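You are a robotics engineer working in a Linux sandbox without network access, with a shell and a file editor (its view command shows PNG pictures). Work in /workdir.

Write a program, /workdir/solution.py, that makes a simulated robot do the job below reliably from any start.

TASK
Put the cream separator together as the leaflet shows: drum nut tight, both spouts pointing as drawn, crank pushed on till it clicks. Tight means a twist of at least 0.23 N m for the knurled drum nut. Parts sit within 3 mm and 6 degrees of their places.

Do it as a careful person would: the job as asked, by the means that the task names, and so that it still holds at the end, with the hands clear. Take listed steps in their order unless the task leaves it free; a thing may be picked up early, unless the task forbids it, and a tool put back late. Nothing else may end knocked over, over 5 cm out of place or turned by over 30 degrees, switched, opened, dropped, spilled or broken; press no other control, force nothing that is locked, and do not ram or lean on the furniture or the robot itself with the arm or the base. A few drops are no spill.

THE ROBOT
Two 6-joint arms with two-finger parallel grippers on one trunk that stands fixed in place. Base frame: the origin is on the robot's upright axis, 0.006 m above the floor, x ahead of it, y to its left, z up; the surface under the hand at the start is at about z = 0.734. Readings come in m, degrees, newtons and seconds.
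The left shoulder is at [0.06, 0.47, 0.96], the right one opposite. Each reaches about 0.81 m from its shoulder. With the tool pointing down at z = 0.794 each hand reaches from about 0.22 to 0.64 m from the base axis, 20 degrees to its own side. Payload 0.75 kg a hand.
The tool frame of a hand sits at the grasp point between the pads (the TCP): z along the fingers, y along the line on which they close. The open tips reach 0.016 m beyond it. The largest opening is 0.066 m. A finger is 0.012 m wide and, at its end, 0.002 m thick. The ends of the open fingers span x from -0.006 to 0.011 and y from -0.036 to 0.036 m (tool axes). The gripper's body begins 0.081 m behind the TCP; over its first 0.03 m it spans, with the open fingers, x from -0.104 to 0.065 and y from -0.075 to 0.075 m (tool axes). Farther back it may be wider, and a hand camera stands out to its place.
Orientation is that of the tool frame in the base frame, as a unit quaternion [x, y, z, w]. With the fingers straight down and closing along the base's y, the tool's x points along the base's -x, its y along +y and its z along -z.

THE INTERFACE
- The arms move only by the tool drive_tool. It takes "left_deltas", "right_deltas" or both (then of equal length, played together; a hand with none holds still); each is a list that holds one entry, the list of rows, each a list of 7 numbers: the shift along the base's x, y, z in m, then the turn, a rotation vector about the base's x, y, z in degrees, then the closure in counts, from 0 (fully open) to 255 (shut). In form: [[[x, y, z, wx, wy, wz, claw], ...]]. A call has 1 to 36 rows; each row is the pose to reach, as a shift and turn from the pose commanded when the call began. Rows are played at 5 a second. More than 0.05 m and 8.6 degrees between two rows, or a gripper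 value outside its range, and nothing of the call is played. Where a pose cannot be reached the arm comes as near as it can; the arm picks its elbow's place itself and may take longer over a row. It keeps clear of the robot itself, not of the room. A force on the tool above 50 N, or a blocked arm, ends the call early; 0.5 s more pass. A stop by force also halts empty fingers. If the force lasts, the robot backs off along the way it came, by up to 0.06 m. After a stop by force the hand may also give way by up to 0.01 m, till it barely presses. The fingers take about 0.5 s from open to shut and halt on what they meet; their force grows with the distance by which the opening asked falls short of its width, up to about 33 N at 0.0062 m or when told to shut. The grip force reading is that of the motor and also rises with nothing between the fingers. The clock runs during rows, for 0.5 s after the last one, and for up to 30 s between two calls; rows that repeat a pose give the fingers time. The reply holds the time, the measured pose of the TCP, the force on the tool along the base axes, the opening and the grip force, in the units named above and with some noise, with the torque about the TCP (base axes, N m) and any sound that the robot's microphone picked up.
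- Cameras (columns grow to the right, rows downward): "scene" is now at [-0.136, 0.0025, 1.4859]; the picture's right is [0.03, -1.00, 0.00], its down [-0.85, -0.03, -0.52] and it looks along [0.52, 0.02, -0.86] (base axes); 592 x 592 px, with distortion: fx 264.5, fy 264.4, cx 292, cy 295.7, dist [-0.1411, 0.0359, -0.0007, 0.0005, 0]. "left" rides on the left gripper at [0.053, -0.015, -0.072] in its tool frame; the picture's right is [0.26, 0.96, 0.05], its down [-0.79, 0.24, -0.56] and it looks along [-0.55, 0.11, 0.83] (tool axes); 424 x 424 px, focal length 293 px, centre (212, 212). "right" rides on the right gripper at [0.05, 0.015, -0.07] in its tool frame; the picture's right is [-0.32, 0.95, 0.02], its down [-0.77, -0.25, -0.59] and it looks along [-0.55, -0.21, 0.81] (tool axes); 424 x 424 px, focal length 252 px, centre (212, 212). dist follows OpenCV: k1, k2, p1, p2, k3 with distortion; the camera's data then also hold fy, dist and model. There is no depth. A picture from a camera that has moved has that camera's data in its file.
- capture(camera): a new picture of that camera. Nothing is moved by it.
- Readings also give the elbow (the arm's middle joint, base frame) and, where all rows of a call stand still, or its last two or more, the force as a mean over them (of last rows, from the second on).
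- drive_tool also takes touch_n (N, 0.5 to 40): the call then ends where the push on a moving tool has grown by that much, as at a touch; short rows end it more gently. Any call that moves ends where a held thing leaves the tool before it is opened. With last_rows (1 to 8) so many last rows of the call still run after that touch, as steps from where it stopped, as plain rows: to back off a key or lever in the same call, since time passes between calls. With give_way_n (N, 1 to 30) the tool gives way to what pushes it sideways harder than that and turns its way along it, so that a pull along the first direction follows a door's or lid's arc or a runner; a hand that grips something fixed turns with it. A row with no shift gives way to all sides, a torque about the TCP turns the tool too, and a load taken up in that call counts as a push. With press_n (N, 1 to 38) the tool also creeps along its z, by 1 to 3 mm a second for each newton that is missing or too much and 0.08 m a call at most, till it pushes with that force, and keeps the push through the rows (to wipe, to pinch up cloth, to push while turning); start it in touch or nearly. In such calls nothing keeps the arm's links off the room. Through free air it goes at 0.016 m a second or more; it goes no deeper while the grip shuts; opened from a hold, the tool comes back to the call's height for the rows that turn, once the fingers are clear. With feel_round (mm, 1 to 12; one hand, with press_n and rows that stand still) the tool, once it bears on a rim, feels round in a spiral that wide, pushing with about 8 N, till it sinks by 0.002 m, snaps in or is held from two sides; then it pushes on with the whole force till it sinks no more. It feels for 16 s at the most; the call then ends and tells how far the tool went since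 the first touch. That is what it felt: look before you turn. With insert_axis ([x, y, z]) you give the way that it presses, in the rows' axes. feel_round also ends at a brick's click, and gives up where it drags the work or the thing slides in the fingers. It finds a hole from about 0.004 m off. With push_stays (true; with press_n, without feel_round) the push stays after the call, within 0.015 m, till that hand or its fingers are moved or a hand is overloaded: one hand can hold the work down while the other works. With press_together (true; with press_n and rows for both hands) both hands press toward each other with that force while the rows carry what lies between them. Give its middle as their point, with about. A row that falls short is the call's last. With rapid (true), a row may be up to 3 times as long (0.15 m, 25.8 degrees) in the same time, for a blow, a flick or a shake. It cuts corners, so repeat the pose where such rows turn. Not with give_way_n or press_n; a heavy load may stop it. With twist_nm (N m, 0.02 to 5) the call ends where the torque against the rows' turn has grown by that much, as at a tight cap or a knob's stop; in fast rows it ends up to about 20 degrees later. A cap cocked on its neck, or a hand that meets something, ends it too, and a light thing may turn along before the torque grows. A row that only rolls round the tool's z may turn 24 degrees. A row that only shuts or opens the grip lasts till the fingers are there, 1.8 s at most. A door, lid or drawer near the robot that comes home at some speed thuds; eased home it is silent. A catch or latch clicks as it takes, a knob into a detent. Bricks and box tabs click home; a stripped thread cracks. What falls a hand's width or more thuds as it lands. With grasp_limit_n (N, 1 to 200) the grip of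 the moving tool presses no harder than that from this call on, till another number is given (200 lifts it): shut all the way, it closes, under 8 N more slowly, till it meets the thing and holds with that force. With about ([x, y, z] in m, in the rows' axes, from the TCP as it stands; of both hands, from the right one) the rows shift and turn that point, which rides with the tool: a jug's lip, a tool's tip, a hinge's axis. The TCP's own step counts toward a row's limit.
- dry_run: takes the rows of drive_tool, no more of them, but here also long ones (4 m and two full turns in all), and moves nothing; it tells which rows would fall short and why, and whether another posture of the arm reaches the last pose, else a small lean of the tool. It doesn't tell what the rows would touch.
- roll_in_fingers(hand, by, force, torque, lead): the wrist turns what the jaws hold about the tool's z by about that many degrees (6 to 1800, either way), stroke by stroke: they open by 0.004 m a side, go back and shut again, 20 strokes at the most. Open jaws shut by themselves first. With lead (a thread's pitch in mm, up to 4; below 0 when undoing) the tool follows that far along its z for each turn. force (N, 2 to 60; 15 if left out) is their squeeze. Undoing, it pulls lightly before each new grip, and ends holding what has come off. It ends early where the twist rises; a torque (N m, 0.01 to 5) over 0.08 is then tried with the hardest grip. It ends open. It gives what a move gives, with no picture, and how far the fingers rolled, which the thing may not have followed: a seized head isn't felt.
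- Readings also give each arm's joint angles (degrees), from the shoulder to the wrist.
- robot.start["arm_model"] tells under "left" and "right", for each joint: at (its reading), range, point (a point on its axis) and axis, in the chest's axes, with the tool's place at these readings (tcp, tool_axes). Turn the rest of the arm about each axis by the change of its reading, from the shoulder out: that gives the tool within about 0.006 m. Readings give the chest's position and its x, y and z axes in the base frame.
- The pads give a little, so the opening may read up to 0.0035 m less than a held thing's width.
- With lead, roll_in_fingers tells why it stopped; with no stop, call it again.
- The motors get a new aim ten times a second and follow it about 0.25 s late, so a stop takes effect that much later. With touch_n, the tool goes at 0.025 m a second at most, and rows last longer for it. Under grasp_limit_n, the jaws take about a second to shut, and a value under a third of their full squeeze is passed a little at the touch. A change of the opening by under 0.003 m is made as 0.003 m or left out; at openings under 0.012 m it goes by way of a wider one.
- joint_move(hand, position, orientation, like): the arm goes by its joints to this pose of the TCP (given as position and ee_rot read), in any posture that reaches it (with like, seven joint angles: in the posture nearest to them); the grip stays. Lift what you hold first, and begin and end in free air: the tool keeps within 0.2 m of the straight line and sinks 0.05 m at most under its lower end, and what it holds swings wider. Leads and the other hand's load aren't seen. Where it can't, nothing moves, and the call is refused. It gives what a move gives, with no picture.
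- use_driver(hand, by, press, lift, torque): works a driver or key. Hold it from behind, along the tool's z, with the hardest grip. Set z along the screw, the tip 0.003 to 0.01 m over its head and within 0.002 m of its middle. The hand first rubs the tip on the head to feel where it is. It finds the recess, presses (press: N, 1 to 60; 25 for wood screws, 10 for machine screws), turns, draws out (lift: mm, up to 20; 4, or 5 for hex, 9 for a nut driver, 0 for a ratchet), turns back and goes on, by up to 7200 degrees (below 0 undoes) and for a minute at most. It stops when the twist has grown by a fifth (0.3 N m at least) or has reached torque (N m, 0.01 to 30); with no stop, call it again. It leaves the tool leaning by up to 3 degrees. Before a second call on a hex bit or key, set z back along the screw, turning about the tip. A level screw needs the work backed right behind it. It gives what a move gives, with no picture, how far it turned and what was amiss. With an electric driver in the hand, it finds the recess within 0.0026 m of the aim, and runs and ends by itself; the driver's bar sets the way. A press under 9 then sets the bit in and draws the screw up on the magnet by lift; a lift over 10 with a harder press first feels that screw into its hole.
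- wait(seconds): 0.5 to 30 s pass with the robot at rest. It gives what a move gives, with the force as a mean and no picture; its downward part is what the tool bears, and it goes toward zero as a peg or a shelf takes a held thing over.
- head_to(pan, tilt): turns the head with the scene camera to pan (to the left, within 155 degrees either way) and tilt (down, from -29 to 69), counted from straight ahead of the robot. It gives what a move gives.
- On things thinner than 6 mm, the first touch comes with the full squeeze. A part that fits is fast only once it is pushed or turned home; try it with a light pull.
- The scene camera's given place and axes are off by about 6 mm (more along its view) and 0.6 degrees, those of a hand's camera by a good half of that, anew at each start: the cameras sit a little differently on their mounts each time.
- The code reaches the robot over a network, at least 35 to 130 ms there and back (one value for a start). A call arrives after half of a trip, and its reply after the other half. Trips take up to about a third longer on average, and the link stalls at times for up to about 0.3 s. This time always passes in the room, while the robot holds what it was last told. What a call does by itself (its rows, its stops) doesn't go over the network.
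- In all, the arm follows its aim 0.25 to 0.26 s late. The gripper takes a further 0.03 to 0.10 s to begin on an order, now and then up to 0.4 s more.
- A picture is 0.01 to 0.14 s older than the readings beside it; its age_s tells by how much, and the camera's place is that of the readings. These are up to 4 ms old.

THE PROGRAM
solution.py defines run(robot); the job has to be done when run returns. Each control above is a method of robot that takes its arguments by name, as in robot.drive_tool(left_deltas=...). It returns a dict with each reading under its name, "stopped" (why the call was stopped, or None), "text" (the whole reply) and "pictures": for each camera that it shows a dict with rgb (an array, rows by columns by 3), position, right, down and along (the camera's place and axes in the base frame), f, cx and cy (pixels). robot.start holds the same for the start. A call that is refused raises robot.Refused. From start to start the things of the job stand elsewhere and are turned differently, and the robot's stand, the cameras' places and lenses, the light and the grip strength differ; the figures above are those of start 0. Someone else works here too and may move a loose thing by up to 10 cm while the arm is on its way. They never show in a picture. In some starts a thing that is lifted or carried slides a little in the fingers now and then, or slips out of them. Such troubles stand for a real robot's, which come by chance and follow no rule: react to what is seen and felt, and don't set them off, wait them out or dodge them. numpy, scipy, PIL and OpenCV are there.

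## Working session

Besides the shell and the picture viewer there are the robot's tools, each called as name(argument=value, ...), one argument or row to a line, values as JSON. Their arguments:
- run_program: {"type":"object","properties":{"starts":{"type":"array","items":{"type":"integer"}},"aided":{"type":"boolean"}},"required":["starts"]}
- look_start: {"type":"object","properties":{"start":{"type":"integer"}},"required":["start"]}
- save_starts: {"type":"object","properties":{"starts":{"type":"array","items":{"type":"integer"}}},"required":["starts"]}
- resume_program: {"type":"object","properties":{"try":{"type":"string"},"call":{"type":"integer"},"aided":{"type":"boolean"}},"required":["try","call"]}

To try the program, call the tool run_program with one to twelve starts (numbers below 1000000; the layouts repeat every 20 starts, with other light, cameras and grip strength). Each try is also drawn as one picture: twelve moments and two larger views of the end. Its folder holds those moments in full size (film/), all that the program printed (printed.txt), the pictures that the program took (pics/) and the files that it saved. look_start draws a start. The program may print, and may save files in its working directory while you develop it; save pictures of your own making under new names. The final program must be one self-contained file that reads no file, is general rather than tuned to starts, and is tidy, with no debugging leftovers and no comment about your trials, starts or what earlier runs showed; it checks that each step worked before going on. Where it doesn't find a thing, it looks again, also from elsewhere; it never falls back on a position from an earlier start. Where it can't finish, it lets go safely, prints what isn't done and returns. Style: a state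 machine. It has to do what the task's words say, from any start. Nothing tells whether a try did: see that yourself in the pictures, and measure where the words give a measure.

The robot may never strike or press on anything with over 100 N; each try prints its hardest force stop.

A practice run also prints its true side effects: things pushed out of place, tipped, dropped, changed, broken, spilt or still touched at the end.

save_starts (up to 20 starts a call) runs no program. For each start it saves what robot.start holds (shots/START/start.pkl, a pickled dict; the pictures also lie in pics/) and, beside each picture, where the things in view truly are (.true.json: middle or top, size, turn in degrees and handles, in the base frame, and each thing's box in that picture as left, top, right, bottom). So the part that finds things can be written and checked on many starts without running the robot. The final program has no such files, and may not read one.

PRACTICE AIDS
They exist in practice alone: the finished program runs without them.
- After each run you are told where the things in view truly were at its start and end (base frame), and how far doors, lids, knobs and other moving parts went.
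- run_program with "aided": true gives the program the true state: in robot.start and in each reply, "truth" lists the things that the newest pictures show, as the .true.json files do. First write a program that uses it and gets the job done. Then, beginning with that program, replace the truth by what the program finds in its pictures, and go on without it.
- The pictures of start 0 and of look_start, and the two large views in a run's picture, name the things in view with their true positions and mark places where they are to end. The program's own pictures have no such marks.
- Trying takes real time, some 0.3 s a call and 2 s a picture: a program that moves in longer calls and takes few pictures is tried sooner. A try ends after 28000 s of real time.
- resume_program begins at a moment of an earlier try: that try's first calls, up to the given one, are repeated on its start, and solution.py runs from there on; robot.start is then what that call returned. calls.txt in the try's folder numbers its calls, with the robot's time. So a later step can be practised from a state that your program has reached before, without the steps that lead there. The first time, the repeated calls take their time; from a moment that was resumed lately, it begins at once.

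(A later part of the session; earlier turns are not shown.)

View /workdir/tmp/m0.png

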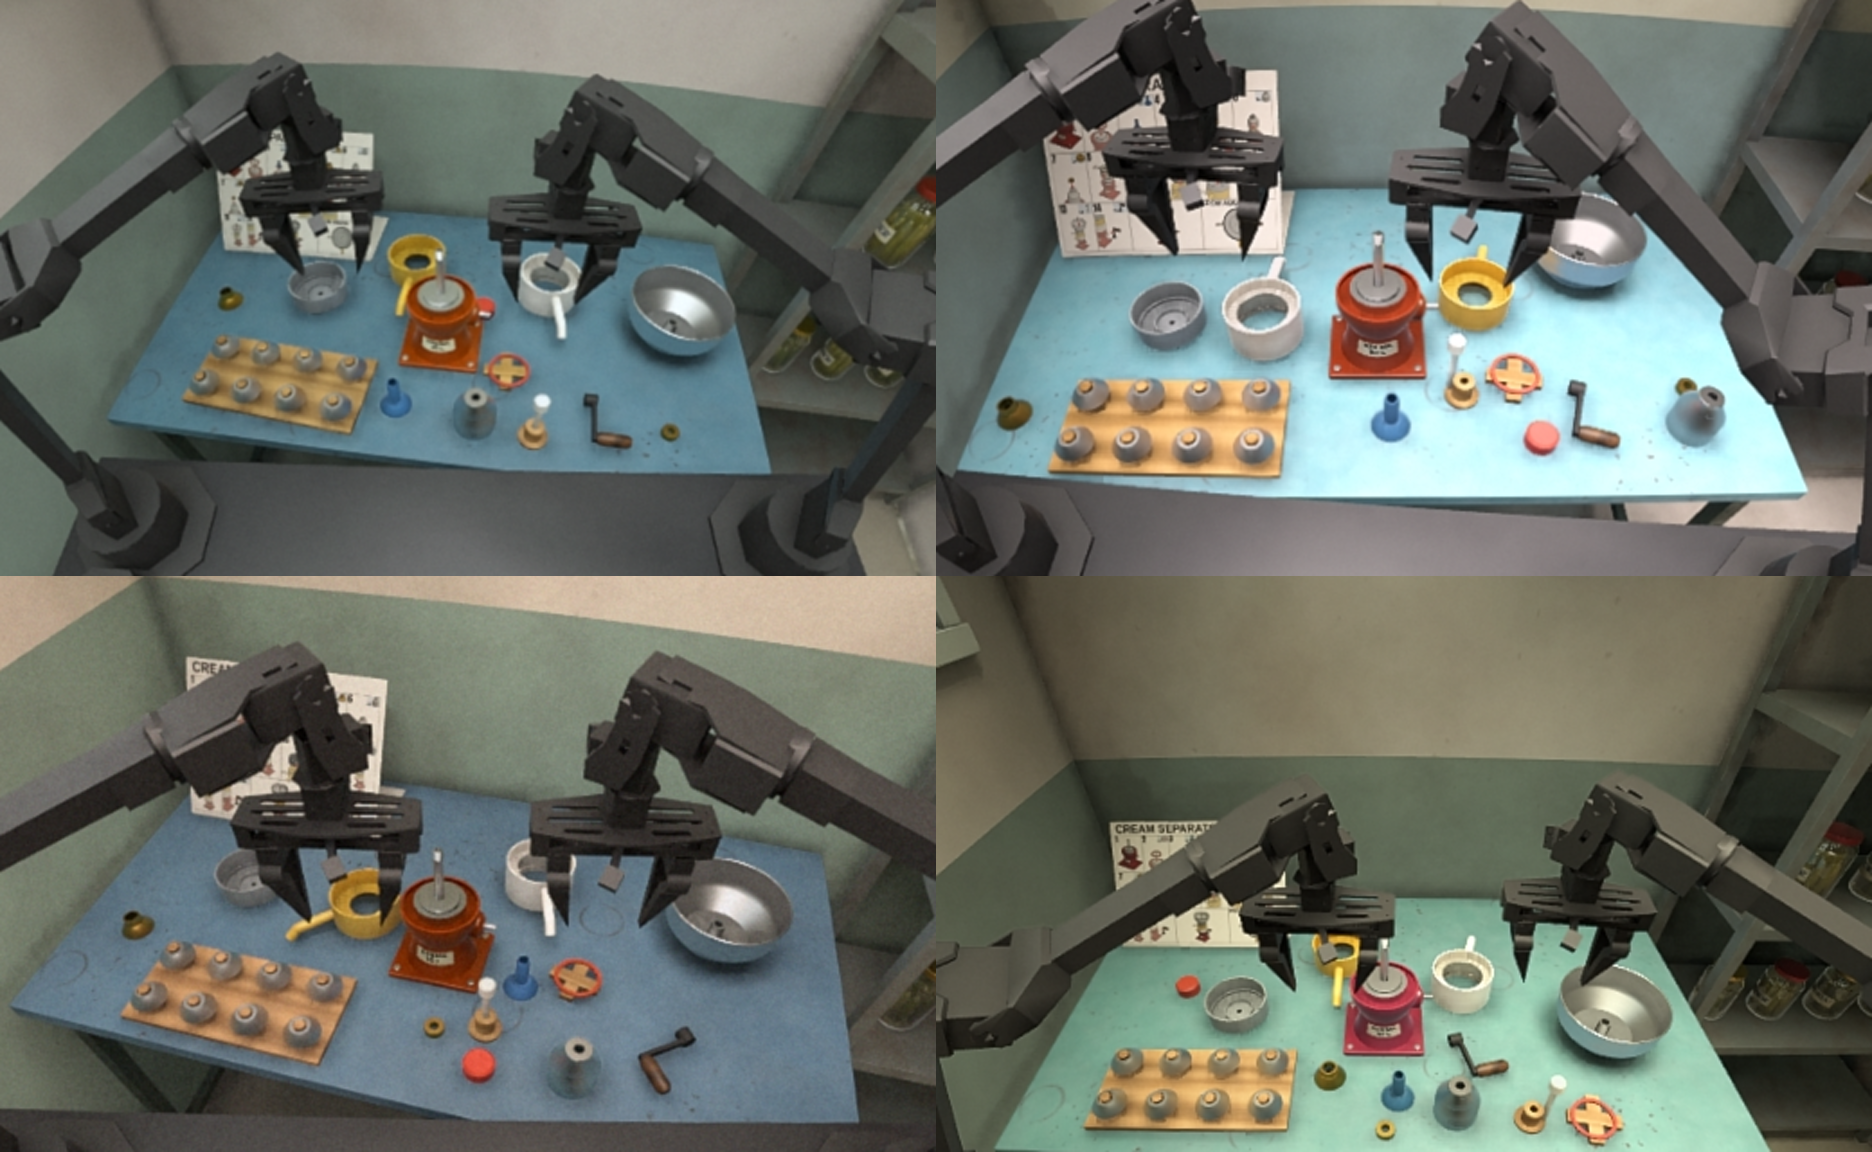

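View /workdir/tmp/m1.png

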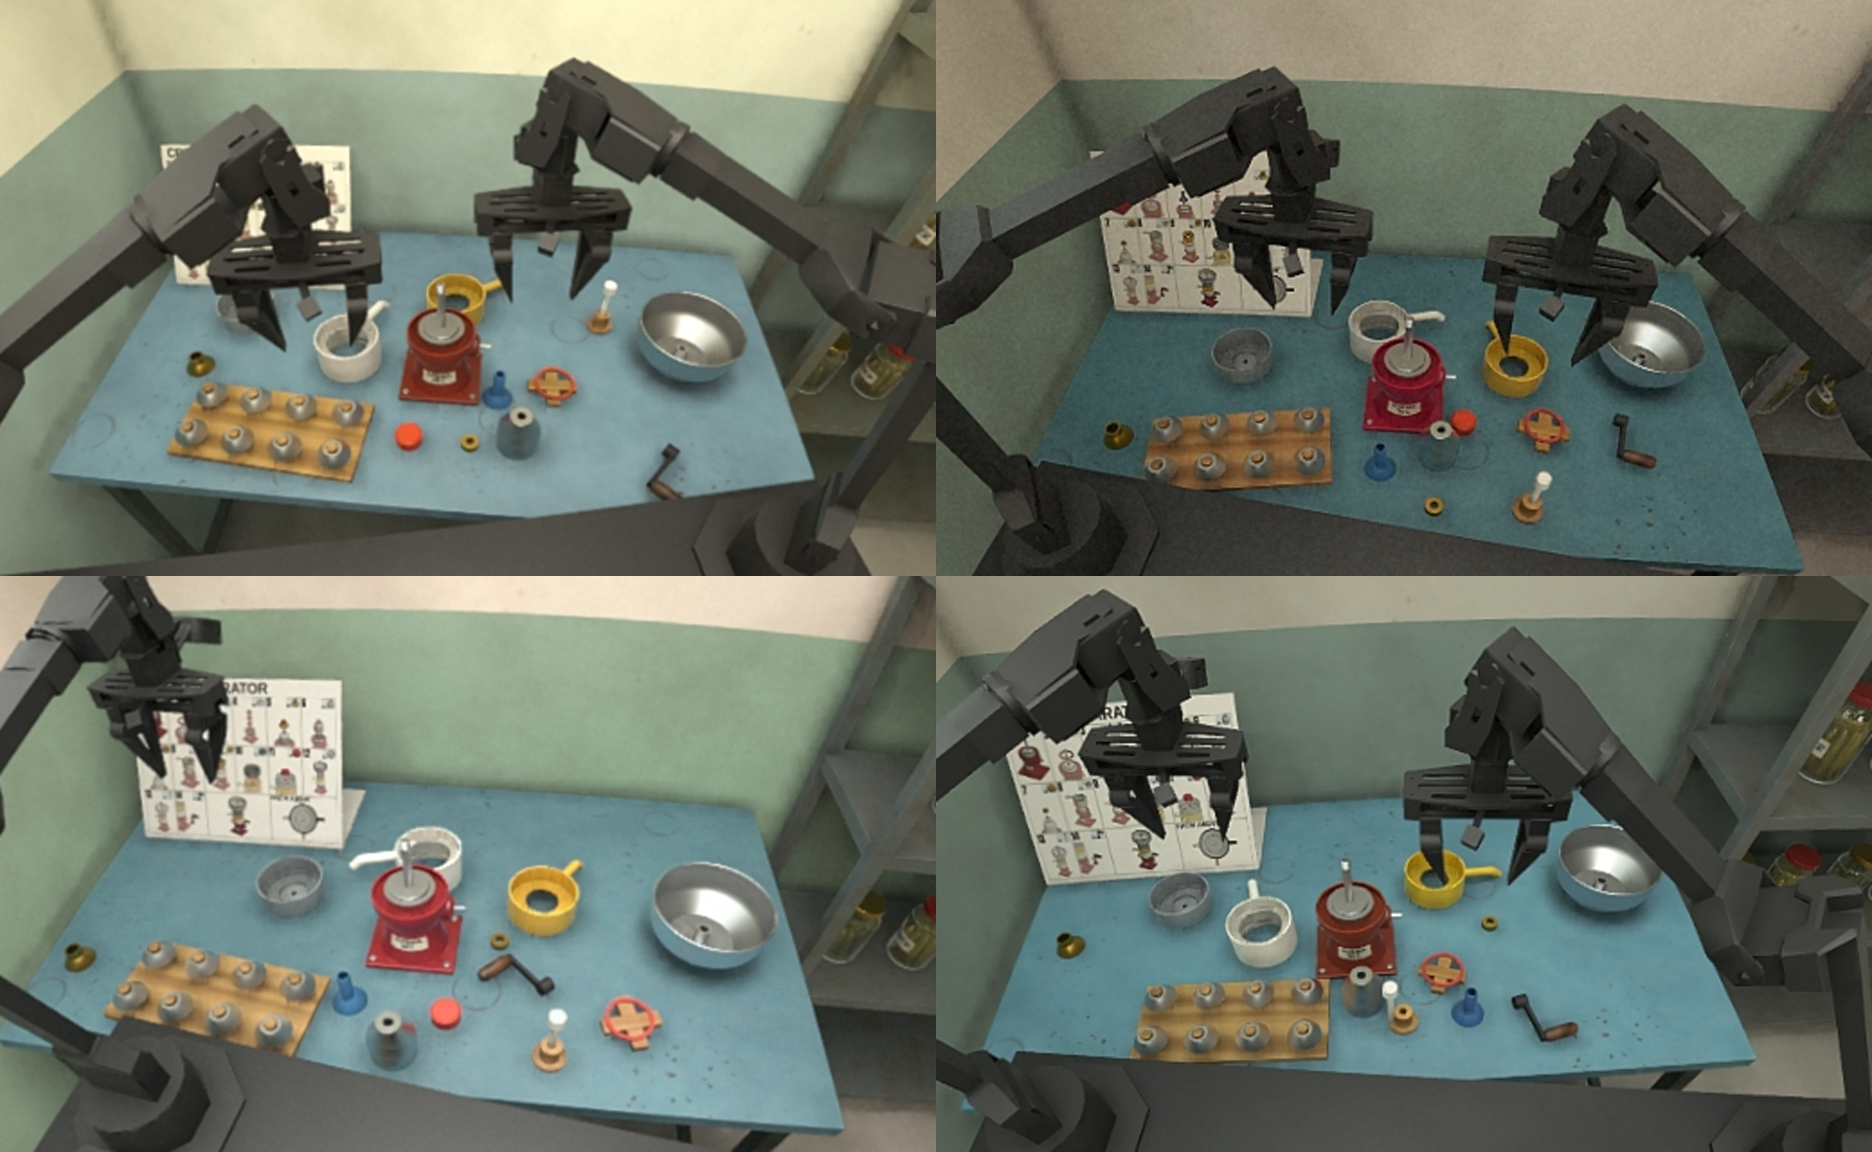

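View /workdir/tmp/m2.png

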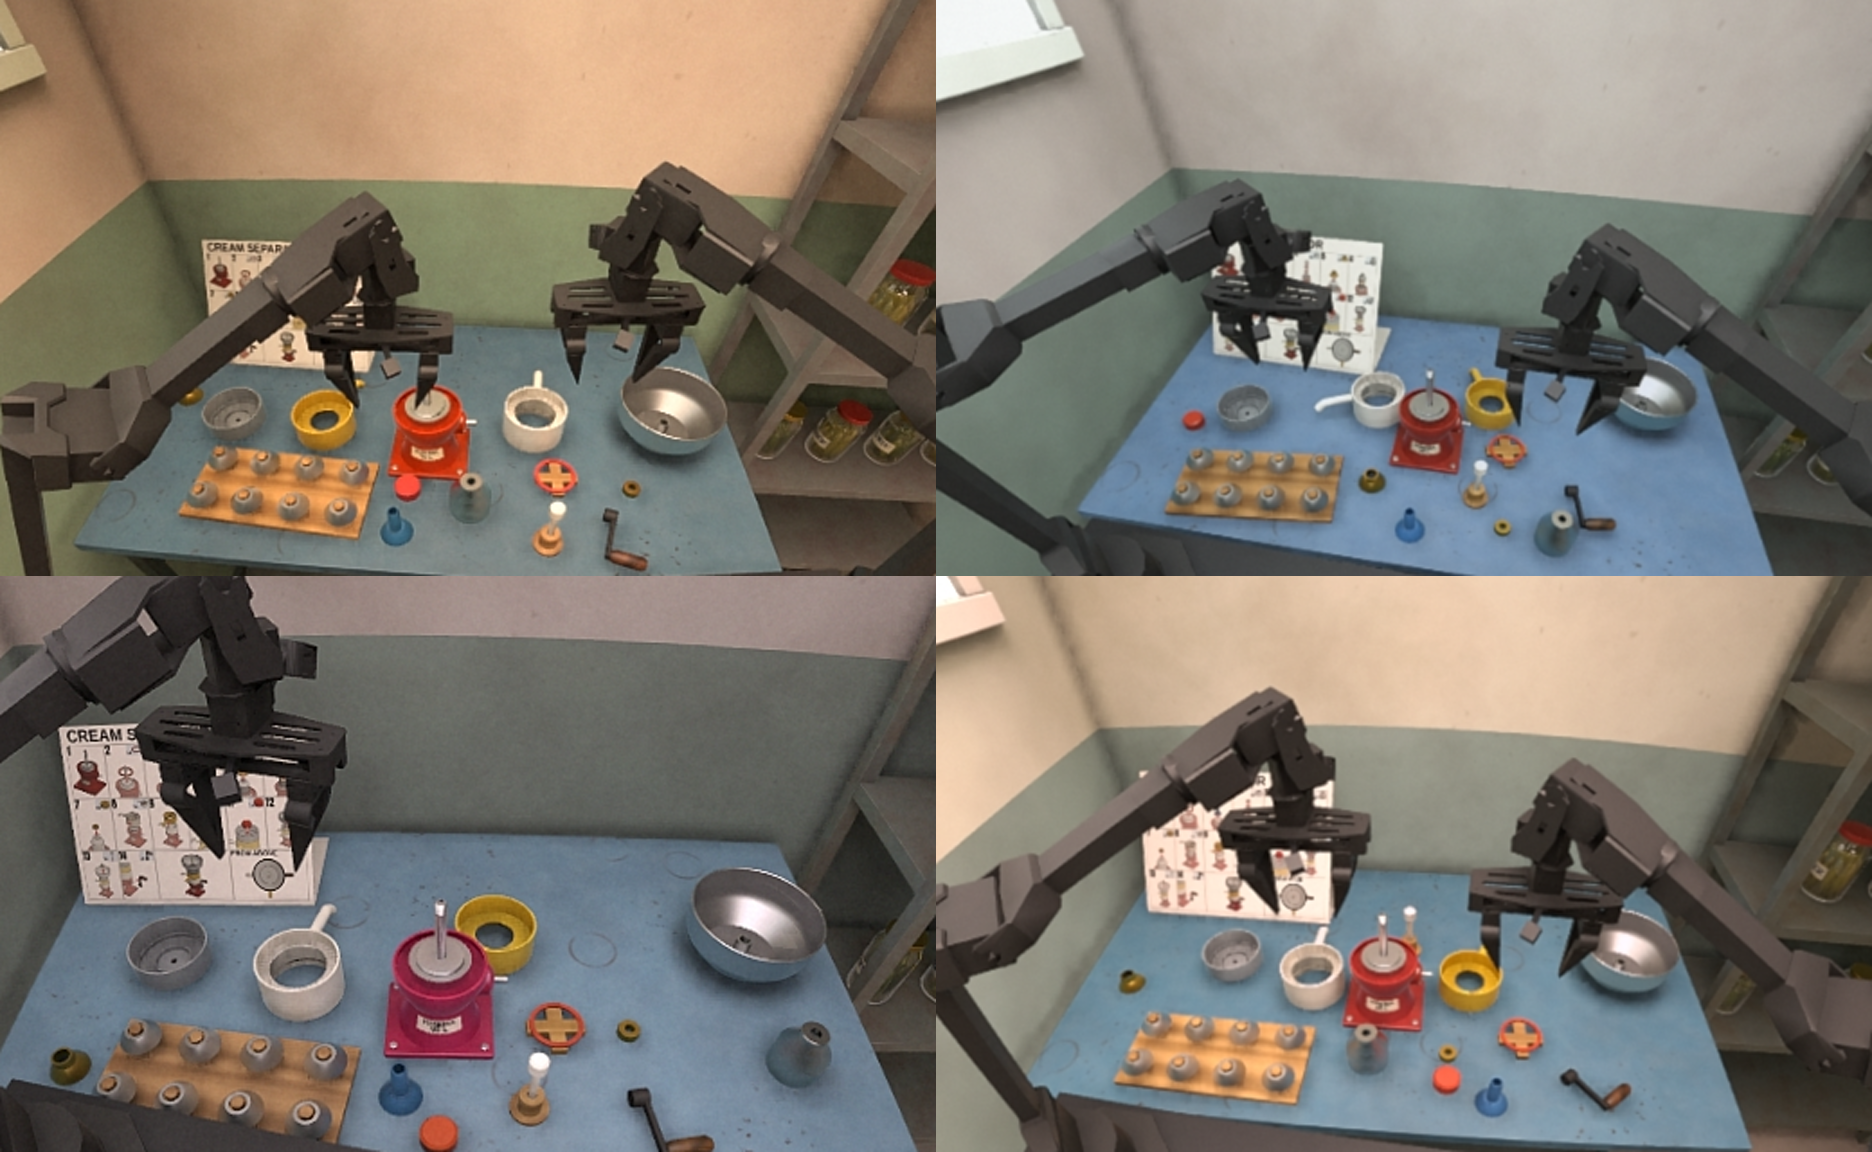

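```bash
cd /workdir && cat > geo.py <<'E'
import numpy as np, cv2, pickle
def ray(p,u,v):
    K=np.array([[p['f'],0,p['cx']],[0,p.get('fy',p['f']),p['cy']],[0,0,1.]])
    d=np.array(p.get('dist',np.zeros(5)),float)
    x,y=cv2.undistortPoints(np.array([[[u,v]]],float),K,d)[0,0]
    return x*np.array(p['right'])+y*np.array(p['down'])+np.array(p['along'])
def onz(p,u,v,z):
    r=ray(p,u,v);o=np.array(p['position']);return o+r*(z-o[2])/r[2]
E
python3 - <<'E'
import sys; sys.path.insert(0,'/workdir')
from geo import *
p=pickle.load(open('/workdir/shots/0/start.pkl','rb'))['pictures']['scene']
f=lambda x,y,z=0.734: print(np.round(onz(p,x/1.8+40,y/1.8+60,z),3))
f(225,248);f(374,260);f(399,365);f(479,370);f(110,418);f(770,472);f(718,245)
f(440,295,0.87);f(683,340);f(534,437);f(670,432);f(590,402);f(597,440)
E
cat > solution.py <<'E'
import numpy as np, pickle
from scipy.spatial.transform import Rotation as Rot

class Arm:
    def __init__(s, robot, side):
        s.r=robot; s.side=side; s.last=robot.start
        s.p=np.array(s.last[side+'_position']); s.R=Rot.from_quat(s.last[side+'_ee_rot']); s.g=0
    def go(s,p,R,g=None,step=0.04,**kw):
        if g is not None: s.g=g
        p=np.array(p,float)
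        d=p-s.p; w=(R*s.R.inv()).as_rotvec(degrees=True)
        n=int(max(1,np.ceil(np.linalg.norm(d)/step),np.ceil(np.linalg.norm(w)/8)))
        rows=[[*map(float,d*k/n),*map(float,w*k/n),s.g] for k in range(1,n+1)]
        s.last=s.r.drive_tool(**{s.side+'_deltas':[rows]},**kw)
        s.p=p; s.R=R
        print(s.side,'cmd',np.round(p,4),'got',s.last[s.side+'_position'],np.round((Rot.from_quat(s.last[s.side+'_ee_rot'])*R.inv()).as_rotvec(degrees=True),1),s.last['stopped'],list(s.last['pictures']))
        return s.last
DOWN=Rot.from_quat([0,1,0,0])
def run(robot):
    L=Arm(robot,'left'); Rr=Arm(robot,'right')
    print(robot.start.get('truth'))
    r=Rr.go([0.3,-0.45,1.15],DOWN)
    print(r['text']); print({k:v for k,v in r.items() if k not in('pictures','text')})
    R=Rot.from_euler('y',-40,degrees=True)*DOWN
    L.go([0.55,0.42,1.0],R)
    r=robot.capture(camera='left'); print(r['text']); print(r.keys())
    for y in (0.53,0.43,0.33):
        for z in (0.98,0.9,0.83):
            L.go([0.70,y,z],R)
            robot.capture(camera='left')
        L.go([0.66,y,0.98],R)
    L.go([0.3,0.5,1.15],DOWN)
    r=robot.capture(camera='scene'); print(r['text']);print(r.get('truth'))
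    r=robot.head_to(pan=0,tilt=45); print(r['text'])
    r=robot.dry_run(left_deltas=[[[0.5,0,0,0,0,0,0]]]); print(r)
    r=robot.wait(seconds=0.5); print(r['text'])
E
```

```text
[0.824 0.618 0.734]
[0.772 0.224 0.734]
[0.454 0.132 0.734]
[ 0.447 -0.028  0.734]
[0.31  0.709 0.734]
[ 0.235 -0.57   0.734]
[ 0.886 -0.65   0.734]
[0.513 0.05  0.87 ]
[ 0.548 -0.469  0.734]
[ 0.297 -0.13   0.734]
[ 0.316 -0.389  0.734]
[ 0.378 -0.242  0.734]
[ 0.294 -0.246  0.734]
```

run_program(
  starts=[0],
  aided=true,
)

```text
start 0: the program ran to its end; ended at 25 s after 29 calls; force stops 0; side effects: none; picture: runs/003_start0/film.png
truly, at the start (base frame, m): rubber sealing ring middle [0.438, -0.088, 0.748], turned -91.0 degrees; disc carrier middle [0.36, 0.128, 0.77], turned 91.0 degrees; cone disc middle [0.387, 0.512, 0.77], turned -84.0 degrees; cone disc middle [0.37, 0.42, 0.77], turned 137.0 degrees; cone disc middle [0.352, 0.329, 0.77], turned 3.0 degrees; cone disc middle [0.335, 0.237, 0.77], turned 117.0 degrees; cone disc middle [0.479, 0.495, 0.77], turned -18.0 degrees; cone disc middle [0.461, 0.403, 0.77], turned 150.0 degrees; cone disc middle [0.444, 0.311, 0.77], turned 107.0 degrees; cone disc middle [0.427, 0.22, 0.77], turned -35.0 degrees; brass top disc middle [0.638, 0.542, 0.75], turned 89.0 degrees; drum cover middle [0.323, -0.02, 0.776], turned 165.0 degrees; white milk spout middle [0.612, -0.186, 0.772], turned -84.0 degrees; yellow cream spout middle [0.689, 0.12, 0.764], turned -102.0 degrees; float chamber middle [0.656, 0.329, 0.757], turned 38.0 degrees; red float middle [0.605, -0.039, 0.748], turned -45.0 degrees
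truly, at the end (base frame, m): rubber sealing ring middle [0.438, -0.088, 0.748], turned -91.0 degrees; disc carrier middle [0.36, 0.128, 0.77], turned 91.0 degrees; cone disc middle [0.387, 0.512, 0.77], turned -84.0 degrees; cone disc middle [0.37, 0.42, 0.77], turned 137.0 degrees; cone disc middle [0.352, 0.329, 0.77], turned 3.0 degrees; cone disc middle [0.335, 0.237, 0.77], turned 117.0 degrees; cone disc middle [0.479, 0.495, 0.77], turned -18.0 degrees; cone disc middle [0.461, 0.403, 0.77], turned 150.0 degrees; cone disc middle [0.444, 0.311, 0.77], turned 107.0 degrees; cone disc middle [0.427, 0.22, 0.77], turned -35.0 degrees; brass top disc middle [0.638, 0.542, 0.75], turned 89.0 degrees; drum cover middle [0.323, -0.02, 0.776], turned 165.0 degrees; white milk spout middle [0.612, -0.186, 0.772], turned -84.0 degrees; yellow cream spout middle [0.689, 0.12, 0.764], turned -102.0 degrees; float chamber middle [0.585, 0.315, 0.757], turned 39.0 degrees; red float middle [0.605, -0.039, 0.748], turned -45.0 degrees
ame': 'cone disc', 'centre': [0.352, 0.329, 0.77], 'size': [0.061, 0.06, 0.02], 'yaw': 3.0, 'tilt': 0, 'foot_top_z': [0.76, 0.78]}, {'name': 'cone disc', 'centre': [0.335, 0.237, 0.77], 'size': [0.061, 0.06, 0.02], 'yaw': 117.0, 'tilt': 0, 'foot_top_z': [0.76, 0.78]}, {'name': 'cone disc', 'centre': [0.479, 0.495, 0.77], 'size': [0.061, 0.06, 0.02], 'yaw': -18.0, 'tilt': 0, 'foot_top_z': [0.76, 0.78]}, {'name': 'cone disc', 'centre': [0.461, 0.403, 0.77], 'size': [0.061, 0.06, 0.02], 'yaw': 150.0, 'tilt': 0, 'foot_top_z': [0.76, 0.78]}, {'name': 'cone disc', 'centre': [0.444, 0.311, 0.77], 'size': [0.061, 0.06, 0.02], 'yaw': 107.0, 'tilt': 0, 'foot_top_z': [0.76, 0.78]}, {'name': 'cone disc', 'centre': [0.427, 0.22, 0.77], 'size': [0.061, 0.06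, 0.02], 'yaw': -35.0, 'tilt': 0, 'foot_top_z': [0.76, 0.78]}, {'name': 'brass top disc', 'centre': [0.638, 0.542, 0.75], 'size': [0.061, 0.06, 0.031], 'yaw': 89.0, 'tilt': 0, 'foot_top_z': [0.734, 0.766]}, {'name': 'drum cover', 'centre': [0.323, -0.02, 0.776], 'size': [0.08, 0.078, 0.083], 'yaw': 165.0, 'tilt': 0, 'foot_top_z': [0.735, 0.817]}, {'name': 'white milk spout', 'centre': [0.612, -0.186, 0.772], 'size': [0.131, 0.222, 0.074], 'yaw': -84.0, 'tilt': 0, 'foot_top_z': [0.734, 0.809]}, {'name': 'yellow cream spout', 'centre': [0.689, 0.12, 0.764], 'size': [0.131, 0.222, 0.059], 'yaw': -102.0, 'tilt': 0, 'foot_top_z': [0.734, 0.794]}, {'name': 'float chamber', 'centre': [0.585, 0.315, 0.757], 'size': [0.131, 0.131, 0.045], 'yaw': 39.0, 'tilt': 0, 'foot_top_z': [0.734, 0.779]}, {'name': 'red float', 'centre': [0.605, -0.039, 0.748], 'size': [0.051, 0.051, 0.026], 'yaw': -45.0, 'tilt': 0, 'foot_top_z': [0.734, 0.761]}], 'pictures': {}}
time_s: 24.7
left_position: [0.303, 0.5, 1.1471]
left_ee_rot: [0.0, 1.0, -0.009, -0.009]
left_force: [1.0, -0.9, -7.0]
left_mean force: [0.7, -0.98, -6.96]
left_ft_torque: [0.14, -0.36, 0.07]
left_opening: 0.0659
left_grasp_force: 0.2
left_joint angles: [-7.7, -18.6, 0.0, 92.4, 0.9, 107.3, -7.5]
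left_elbow: [0.0209, 0.465, 1.263]
right_position: [0.3041, -0.4502, 1.1506]
right_ee_rot: [0.002, 1.0, 0.008, -0.006]
right_force: [7.2, 0.7, 1.9]
right_mean force: [7.2, 1.75, 2.54]
right_ft_torque: [-0.07, -0.33, -0.09]
right_opening: 0.0659
right_grasp_force: 0.1
right_joint angles: [3.9, -18.8, 0.0, 91.9, 0.9, 107.6, 4.3]
right_elbow: [0.02, -0.473, 1.263]
chest position: [0.0, -0.0001, 0.9599]
chest axes: [[1.0, 0.0, 0.0], [0.0, 1.0, 0.0], [0.0, 0.0, 1.0]]
head pan, tilt: [0.0, 45.1]
```

```bash
cd /workdir/runs/003_start0 && ls . pics film && cut -c1-700 printed.txt | sed -n 2,200p | grep -v -E "^(right_|chest|left_(pos|ee|for|ft|open|grasp|joint|elb))" ; head -5 calls.txt | cut -c1-300
```

```text
.:
calls.txt
film
film.png
pics
printed.txt
solution.py

film:
00_0s.png
01_5s.png
02_5s.png
03_10s.png
04_10s.png
05_16s.png
06_16s.png
07_22s.png
08_22s.png
09_22s.png
10_22s.png
11_25s.png

pics:
000_left.json
000_left.png
000_right.json
000_right.png
000_scene.json
000_scene.png
004_left.json
004_left.png
006_left.json
006_left.png
008_left.json
008_left.png
010_left.json
010_left.png
014_left.json
014_left.png
016_left.json
016_left.png
018_left.json
018_left.png
022_left.json
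022_left.png
024_left.json
024_left.png
026_left.json
026_left.png
030_scene.json
030_scene.png
right cmd [ 0.3  -0.45  1.15] got [0.3043, -0.4487, 1.1505] [0.8 0.6 0. ] None []
time_s: 2.4
right joints allow a turn about the tool's z of: [170.0, -170.0]
head pan, tilt: [2.0, 58.8]
{'stopped': None, 'time_s': 2.4, 'left_position': [0.3128, 0.1672, 1.1151], 'left_ee_rot': [0.001, 1.0, 0.004, -0.003], 'left_force': [0.2, -0.7, -1.0], 'left_ft_torque': [0.07, -0.03, 0.01], 'left_opening': 0.0659, 'left_grasp_force': 0.1, 'left_joint angles': [50.2, 8.7, 0.0, 68.3, 0.0, 103.7, 50.0], 'left_elbow': [0.127, 0.3901, 1.247], 'right_position': [0.3043, -0.4487, 1.1505], 'right_ee_rot': [0.0, 1.0, 0.007, -0.005], 'right_force': [7.1, 0.6, 3.5], 'right_ft_torque': [-0.07, -0.33, -0.07], 'right_opening': 0.0659, 'right_grasp_force': 0.0, 'right_joint angles': [4.3, -18.7, 0.0, 91.9, 0.9, 107.5, 4.6], 'right_elbow': [0.02, -0.473, 1.263], "right joints allow a turn about the tool's
left cmd [0.55 0.42 1.  ] got [0.5474, 0.4209, 1.0054] [-0.7  0.  -0.5] None []
taken
dict_keys(['stopped', 'text', 'taken', 'truth', 'pictures'])
left cmd [0.7  0.53 0.98] got [0.6941, 0.53, 0.9773] [-0.8  0.6 -0.3] None []
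left cmd [0.7  0.53 0.9 ] got [0.6989, 0.5324, 0.9017] [-0.7  0.2 -0.5] None []
left cmd [0.7  0.53 0.83] got [0.6974, 0.532, 0.8307] [-0.7  0.1 -0.5] None []
left cmd [0.66 0.53 0.98] got [0.6581, 0.5315, 0.9544] [-1.1  2.2 -0.6] None []
left cmd [0.7  0.43 0.98] got [0.6971, 0.4332, 0.9788] [-0.6  0.4 -0.6] None []
left cmd [0.7  0.43 0.9 ] got [0.6971, 0.4336, 0.9036] [-0.6  0.1 -0.6] None []
left cmd [0.7  0.43 0.83] got [0.6964, 0.4336, 0.8339] [-0.6  0.1 -0.6] None []
left cmd [0.66 0.43 0.98] got [0.6571, 0.4336, 0.9553] [-0.4  2.2 -0.3] None []
left cmd [0.7  0.33 0.98] got [0.6977, 0.3317, 0.9766] [-0.5  0.4 -0.7] None []
left cmd [0.7  0.33 0.9 ] got [0.6997, 0.3317, 0.9017] [-0.5  0.1 -0.4] None []
left cmd [0.7  0.33 0.83] got [0.6987, 0.3322, 0.8315] [-0.5  0.1 -0.3] None []
left cmd [0.66 0.33 0.98] got [0.6576, 0.3316, 0.9543] [ 0.2  2.2 -0.3] None []
left cmd [0.3  0.5  1.15] got [0.3044, 0.4987, 1.1464] [-1.   0.9 -0.1] None []
taken
[{'name': 'rubber sealing ring', 'centre': [0.438, -0.088, 0.748], 'size': [0.083, 0.083, 0.004], 'yaw': -91.0, 'tilt': 0, 'foot_top_z': [0.746, 0.75]}, {'name': 'disc carrier', 'centre': [0.36, 0.128, 0.77], 'size': [0.061, 0.061, 0.071], 'yaw': 91.0, 'tilt': 0, 'foot_top_z': [0.734, 0.805]}, {'name': 'cone disc', 'centre': [0.387, 0.512, 0.77], 'size': [0.061, 0.06, 0.02], 'yaw': -84.0, 'tilt': 0, 'foot_top_z': [0.76, 0.78]}, {'name': 'cone disc', 'centre': [0.37, 0.42, 0.77], 'size': [0.061, 0.06, 0.02], 'yaw': 137.0, 'tilt': 0, 'foot_top_z': [0.76, 0.78]}, {'name': 'cone disc', 'centre': [0.352, 0.329, 0.77], 'size': [0.061, 0.06, 0.02], 'yaw': 3.0, 'tilt': 0, 'foot_top_z': [0.76, 0.78]}
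time_s: 23.4
head pan, tilt: [0.0, 45.1]
{'stopped': None, 'text': 'left hand would fall short: row 1 (row 1: joint 5 at its end (1 is at the shoulder); short by 0.281 m and 0.0 degrees; no clear posture reaches the last pose from here)', 'left hand would fall short': 'row 1 (row 1: joint 5 at its end (1 is at the shoulder); short by 0.281 m and 0.0 degrees; no clear posture reaches the last pose from here)', 'truth': [{'name': 'rubber sealing ring', 'centre': [0.438, -0.088, 0.748], 'size': [0.083, 0.083, 0.004], 'yaw': -91.0, 'tilt': 0, 'foot_top_z': [0.746, 0.75]}, {'name': 'disc carrier', 'centre': [0.36, 0.128, 0.77], 'size': [0.061, 0.061, 0.071], 'yaw': 91.0, 'tilt': 0, 'foot_top_z': [0.734, 0.805]}, {'name': 'cone disc', 'c
time_s: 24.7
left_mean force: [0.7, -0.98, -6.96]
head pan, tilt: [0.0, 45.1]
1 2.4 s drive_tool
2 5.0 s drive_tool
3 5.1 s capture
4 6.6 s drive_tool
5 6.7 s capture
```

View /workdir/runs/003_start0/film.png

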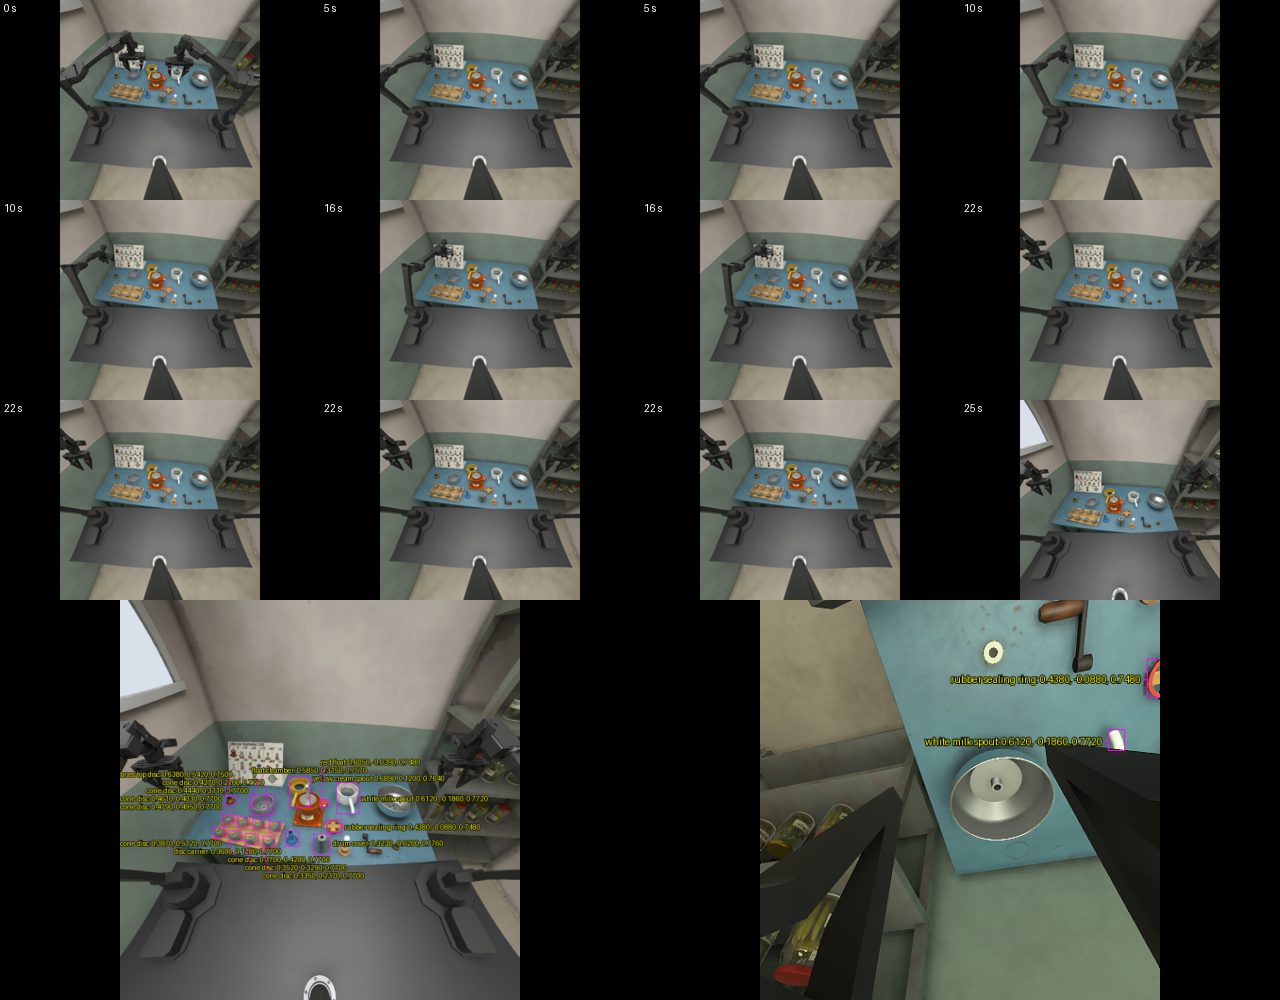

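```bash
cd /workdir && cat > mo.py <<'E'
import sys,cv2,numpy as np,glob,os
# usage: mo.py out cols scale rot files...
out,cols,sc,rot=sys.argv[1],int(sys.argv[2]),float(sys.argv[3]),int(sys.argv[4])
ims=[]
for f in sys.argv[5:]:
    im=cv2.imread(f)
    if rot and 'scene' not in f: im=im[::-1,::-1].copy()
    if ims: im=cv2.resize(im,ims[0].shape[1::-1],interpolation=cv2.INTER_CUBIC)
    else: im=cv2.resize(im,None,fx=sc,fy=sc,interpolation=cv2.INTER_CUBIC if sc>=1 else cv2.INTER_AREA)
    cv2.putText(im,os.path.basename(f)[:-4],(3,14),0,0.5,(0,255,255),1)
    ims.append(im)
while len(ims)%cols: ims.append(np.zeros_like(ims[0]))
cv2.imwrite(out,np.vstack([np.hstack(ims[i:i+cols]) for i in range(0,len(ims),cols)]))
E
cd runs/003_start0/pics; python3 /workdir/mo.py /workdir/tmp/a.png 3 1.4 1 006_left.png 014_left.png 022_left.png 008_left.png 016_left.png 024_left.png 010_left.png 018_left.png 026_left.png
```

```text
(no output)
```

View /workdir/tmp/a.png

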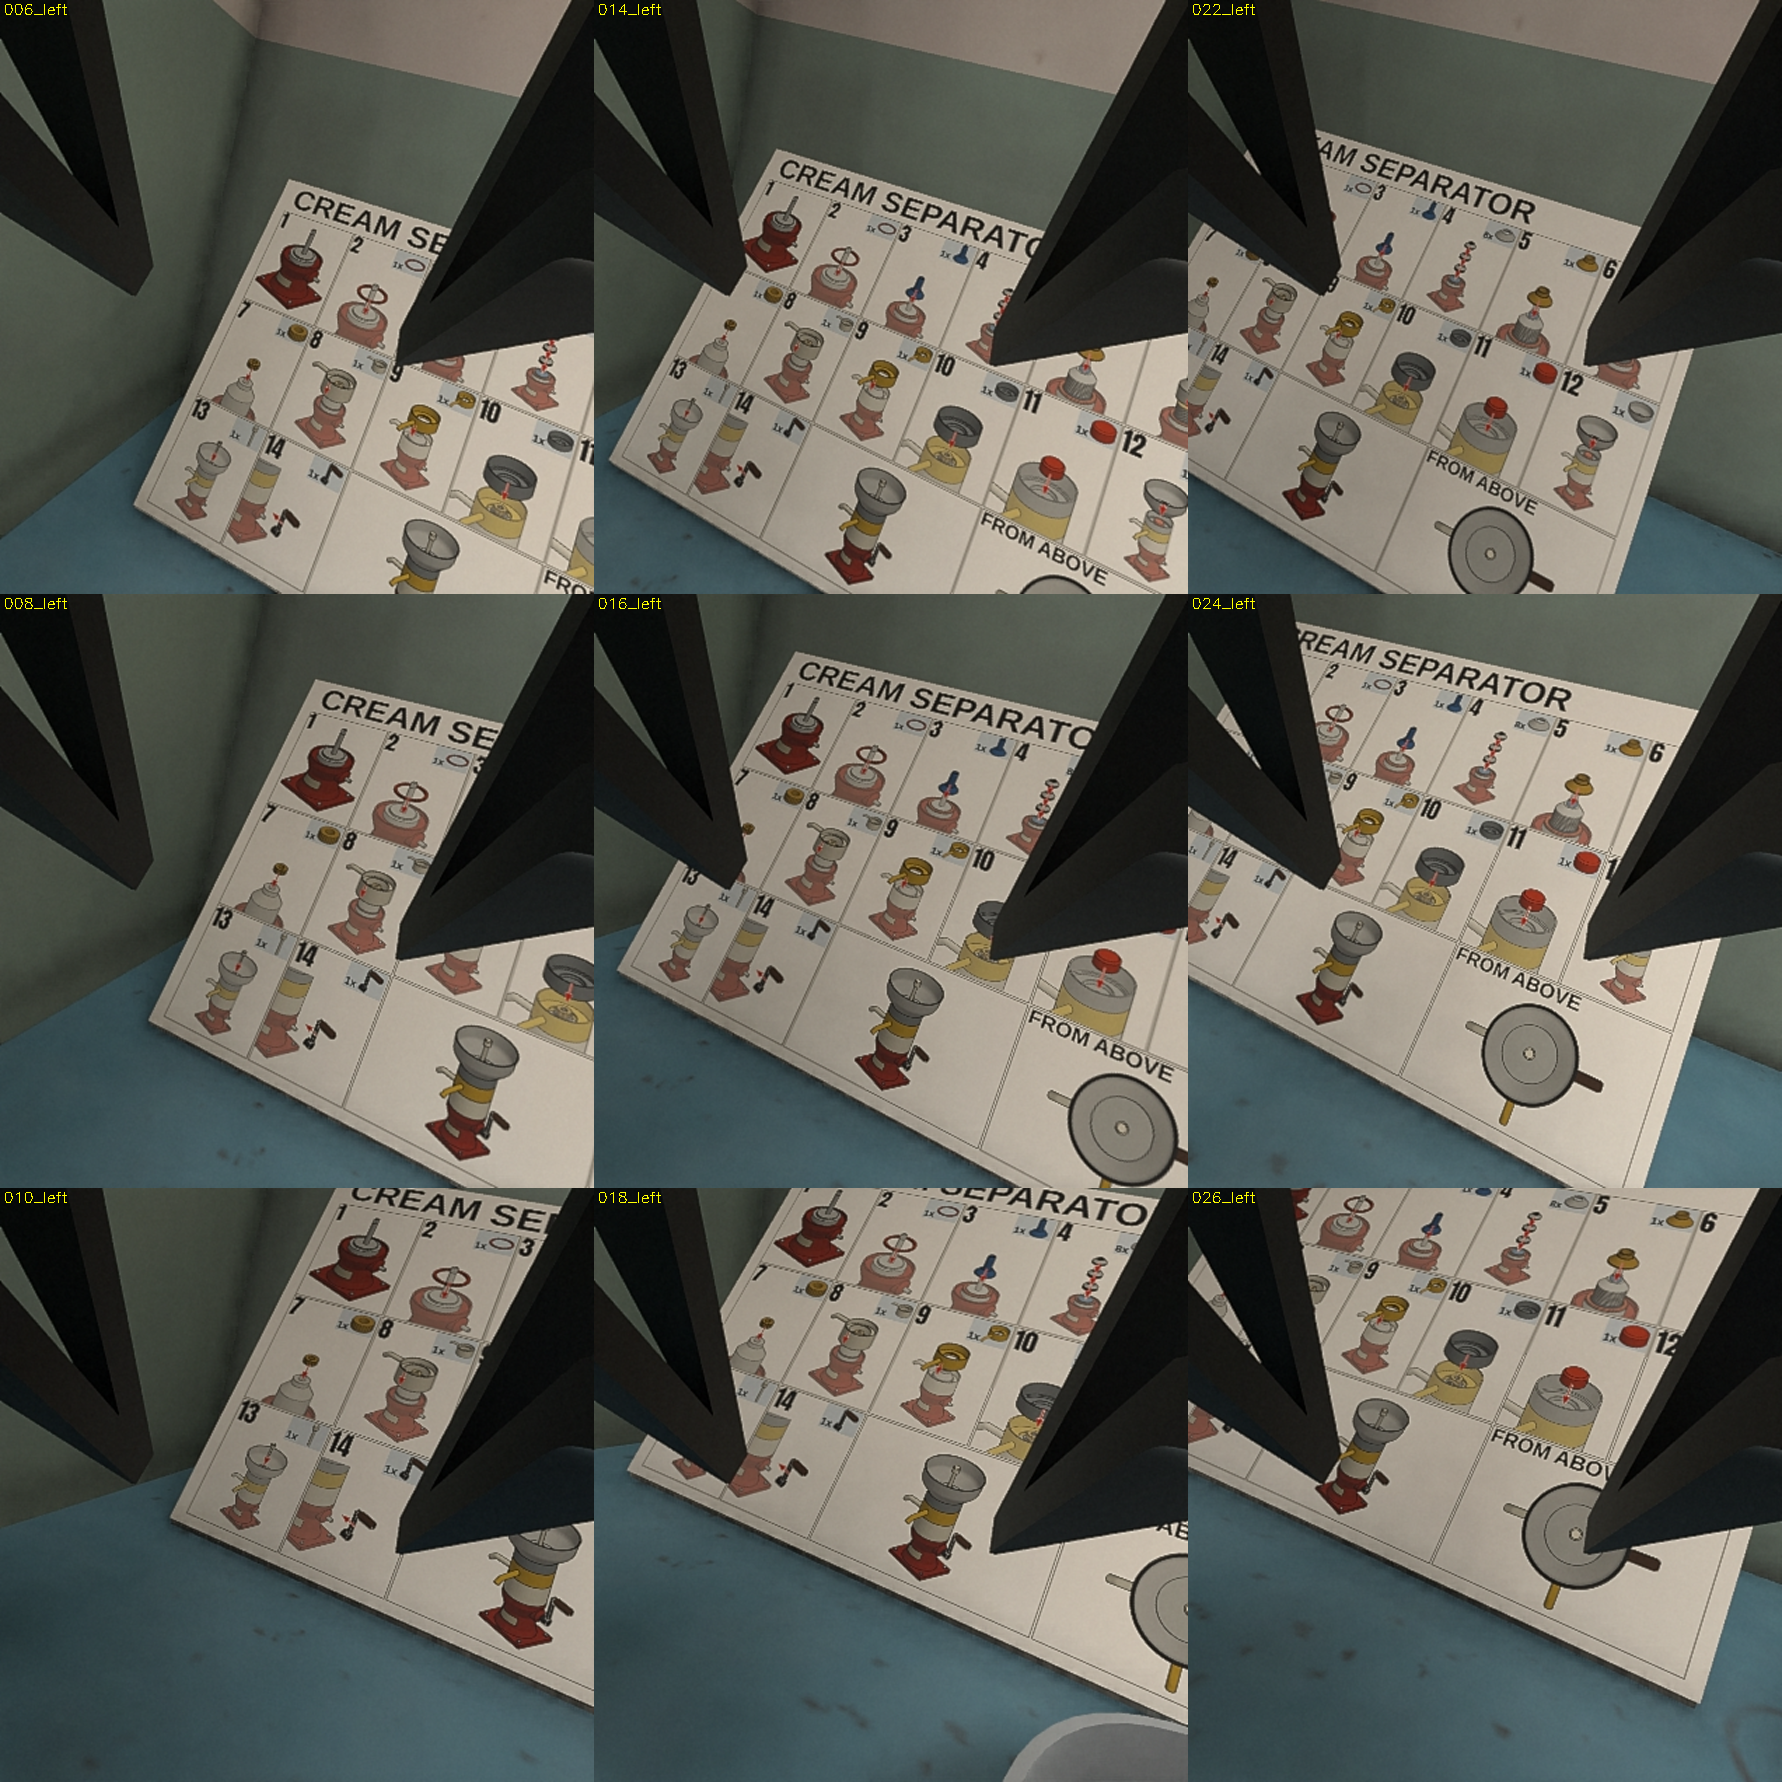

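```bash
cd /workdir
cat > xlib.py <<'E'
import numpy as np, pickle, cv2
from scipy.spatial.transform import Rotation as Rot
def rot(axis,deg): 
    return Rot.from_rotvec(np.array(axis,float)/np.linalg.norm(axis)*np.radians(deg)).as_matrix()
DOWN=np.diag([-1.,1,-1])
LOG=[]
def strip(r): return {k:v for k,v in r.items() if k not in('pictures',)}
class Arm:
    def __init__(s, robot, side):
        s.r=robot; s.side=side; s.last=robot.start
        s.p=np.array(s.last[side+'_position']); s.R=Rot.from_quat(s.last[side+'_ee_rot']).as_matrix(); s.g=0
        s.sh=np.array([0.06,0.47 if side=='left' else -0.47,0.96])
        pic=robot.start['pictures'][side]
        s.cp=s.R.T@(pic['position']-s.p); s.cR=s.R.T@np.array([pic['right'],pic['down'],pic['along']]).T
    def ori(s,p,lean,roll=0,az=0):
        a=np.degrees(np.arctan2(p[1]-s.sh[1],p[0]-s.sh[0]))+az
        return rot([0,0,1],a)@rot([0,1,0],-lean)@DOWN@rot([0,0,1],roll)
    def reach(s,p,R): return np.linalg.norm(p-0.2*R[:,2]-s.sh)
    def go(s,p,R=None,g=None,step=0.03,hold=2,quiet=False,**kw):
        if g is not None: s.g=g
        if R is None: R=s.R
        p=np.array(p,float)
        d=p-s.p; w=Rot.from_matrix(R@s.R.T).as_rotvec(degrees=True)
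        n=int(max(1,np.ceil(np.linalg.norm(d)/step),np.ceil(np.linalg.norm(w)/7)))
        rows=[[*map(float,d*k/n),*map(float,w*k/n),s.g] for k in range(1,n+1)]
        rows+=[rows[-1]]*hold
        s.last=s.r.drive_tool(**{s.side+'_deltas':[rows[:36]]},**kw)
        s.p=p; s.R=R
        LOG.append(dict(kind='go',side=s.side,p=p,R=R,g=s.g,r=strip(s.last)))
        if not quiet or s.last['stopped']: print(s.side,'cmd',np.round(p,4),'err',np.round((s.last[s.side+'_position']-p)*1e3,1),np.round((Rot.from_quat(s.last[s.side+'_ee_rot'])*Rot.from_matrix(R).inv()).as_rotvec(degrees=True),1),s.last['stopped'])
        return s.last
    def snap(s,tag=''):
        r=s.r.capture(camera=s.side)
        LOG.append(dict(kind='pic',side=s.side,tag=tag,pic=r['pictures'][s.side],r=strip(s.last),truth=r.get('truth'),p=s.p,R=s.R))
        return r['pictures'][s.side]
    def look(s,t,dist,lean,roll=0,az=0,tag='',up=0.3):
        t=np.array(t,float)
        while True:
            R=s.ori(t,lean,roll,az)
            v=s.cR@np.array([0,-up,1.]); v/=np.linalg.norm(v)
            p=t-R@(s.cp+v*dist)
            if s.reach(p,R)<0.59 or lean>80: break
            lean+=3
        s.go(p,R); return s.snap(tag)
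def scene(robot,tag=''):
    r=robot.capture(camera='scene'); LOG.append(dict(kind='pic',side='scene',tag=tag,pic=r['pictures']['scene'],truth=r.get('truth')));return r['pictures']['scene']
def run(robot):
    LOG.clear(); LOG.append(dict(kind='start',r=dict(robot.start)))
    try: main(robot)
    finally: pickle.dump(LOG,open('log.pkl','wb'))
E
cat > x_survey.py <<'E'
def main(robot):
    L=Arm(robot,'left'); R=Arm(robot,'right')
    L.snap('start'); R.snap('start')
    for A,sg in((L,1),(R,-1)):
        p=[0.25,0.56*sg,1.15]; A.go(p,A.ori(p,0))
    robot.head_to(pan=0,tilt=48); scene(robot,'mid')
    robot.head_to(pan=22,tilt=48); scene(robot,'l')
    robot.head_to(pan=-22,tilt=48); scene(robot,'r')
    robot.head_to(pan=0,tilt=45)
    for A,sg in((L,1),(R,-1)):
        for p,lean,roll in (([0.3,0.4*sg,1.0],-10,0),([0.3,0.25*sg,1.0],-10,30),([0.33,0.13*sg,1.05],0,0),([0.5,0.25*sg,1.05],0,70*sg),([0.5,0.4*sg,1.0],10,140*sg),([0.5,0.4*sg,1.0],0,0)):
            A.go(p,A.ori(p,lean,roll)); A.snap('cal')
        if sg>0:
            A.go([0.62,0.33,0.96],rot([0,1,0],-25)@DOWN);A.snap('leaflet')
        p=[0.25,0.56*sg,1.15]; A.go(p,A.ori(p,0))
E
cat xlib.py x_survey.py > solution.py
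```

```text
(no output)
```

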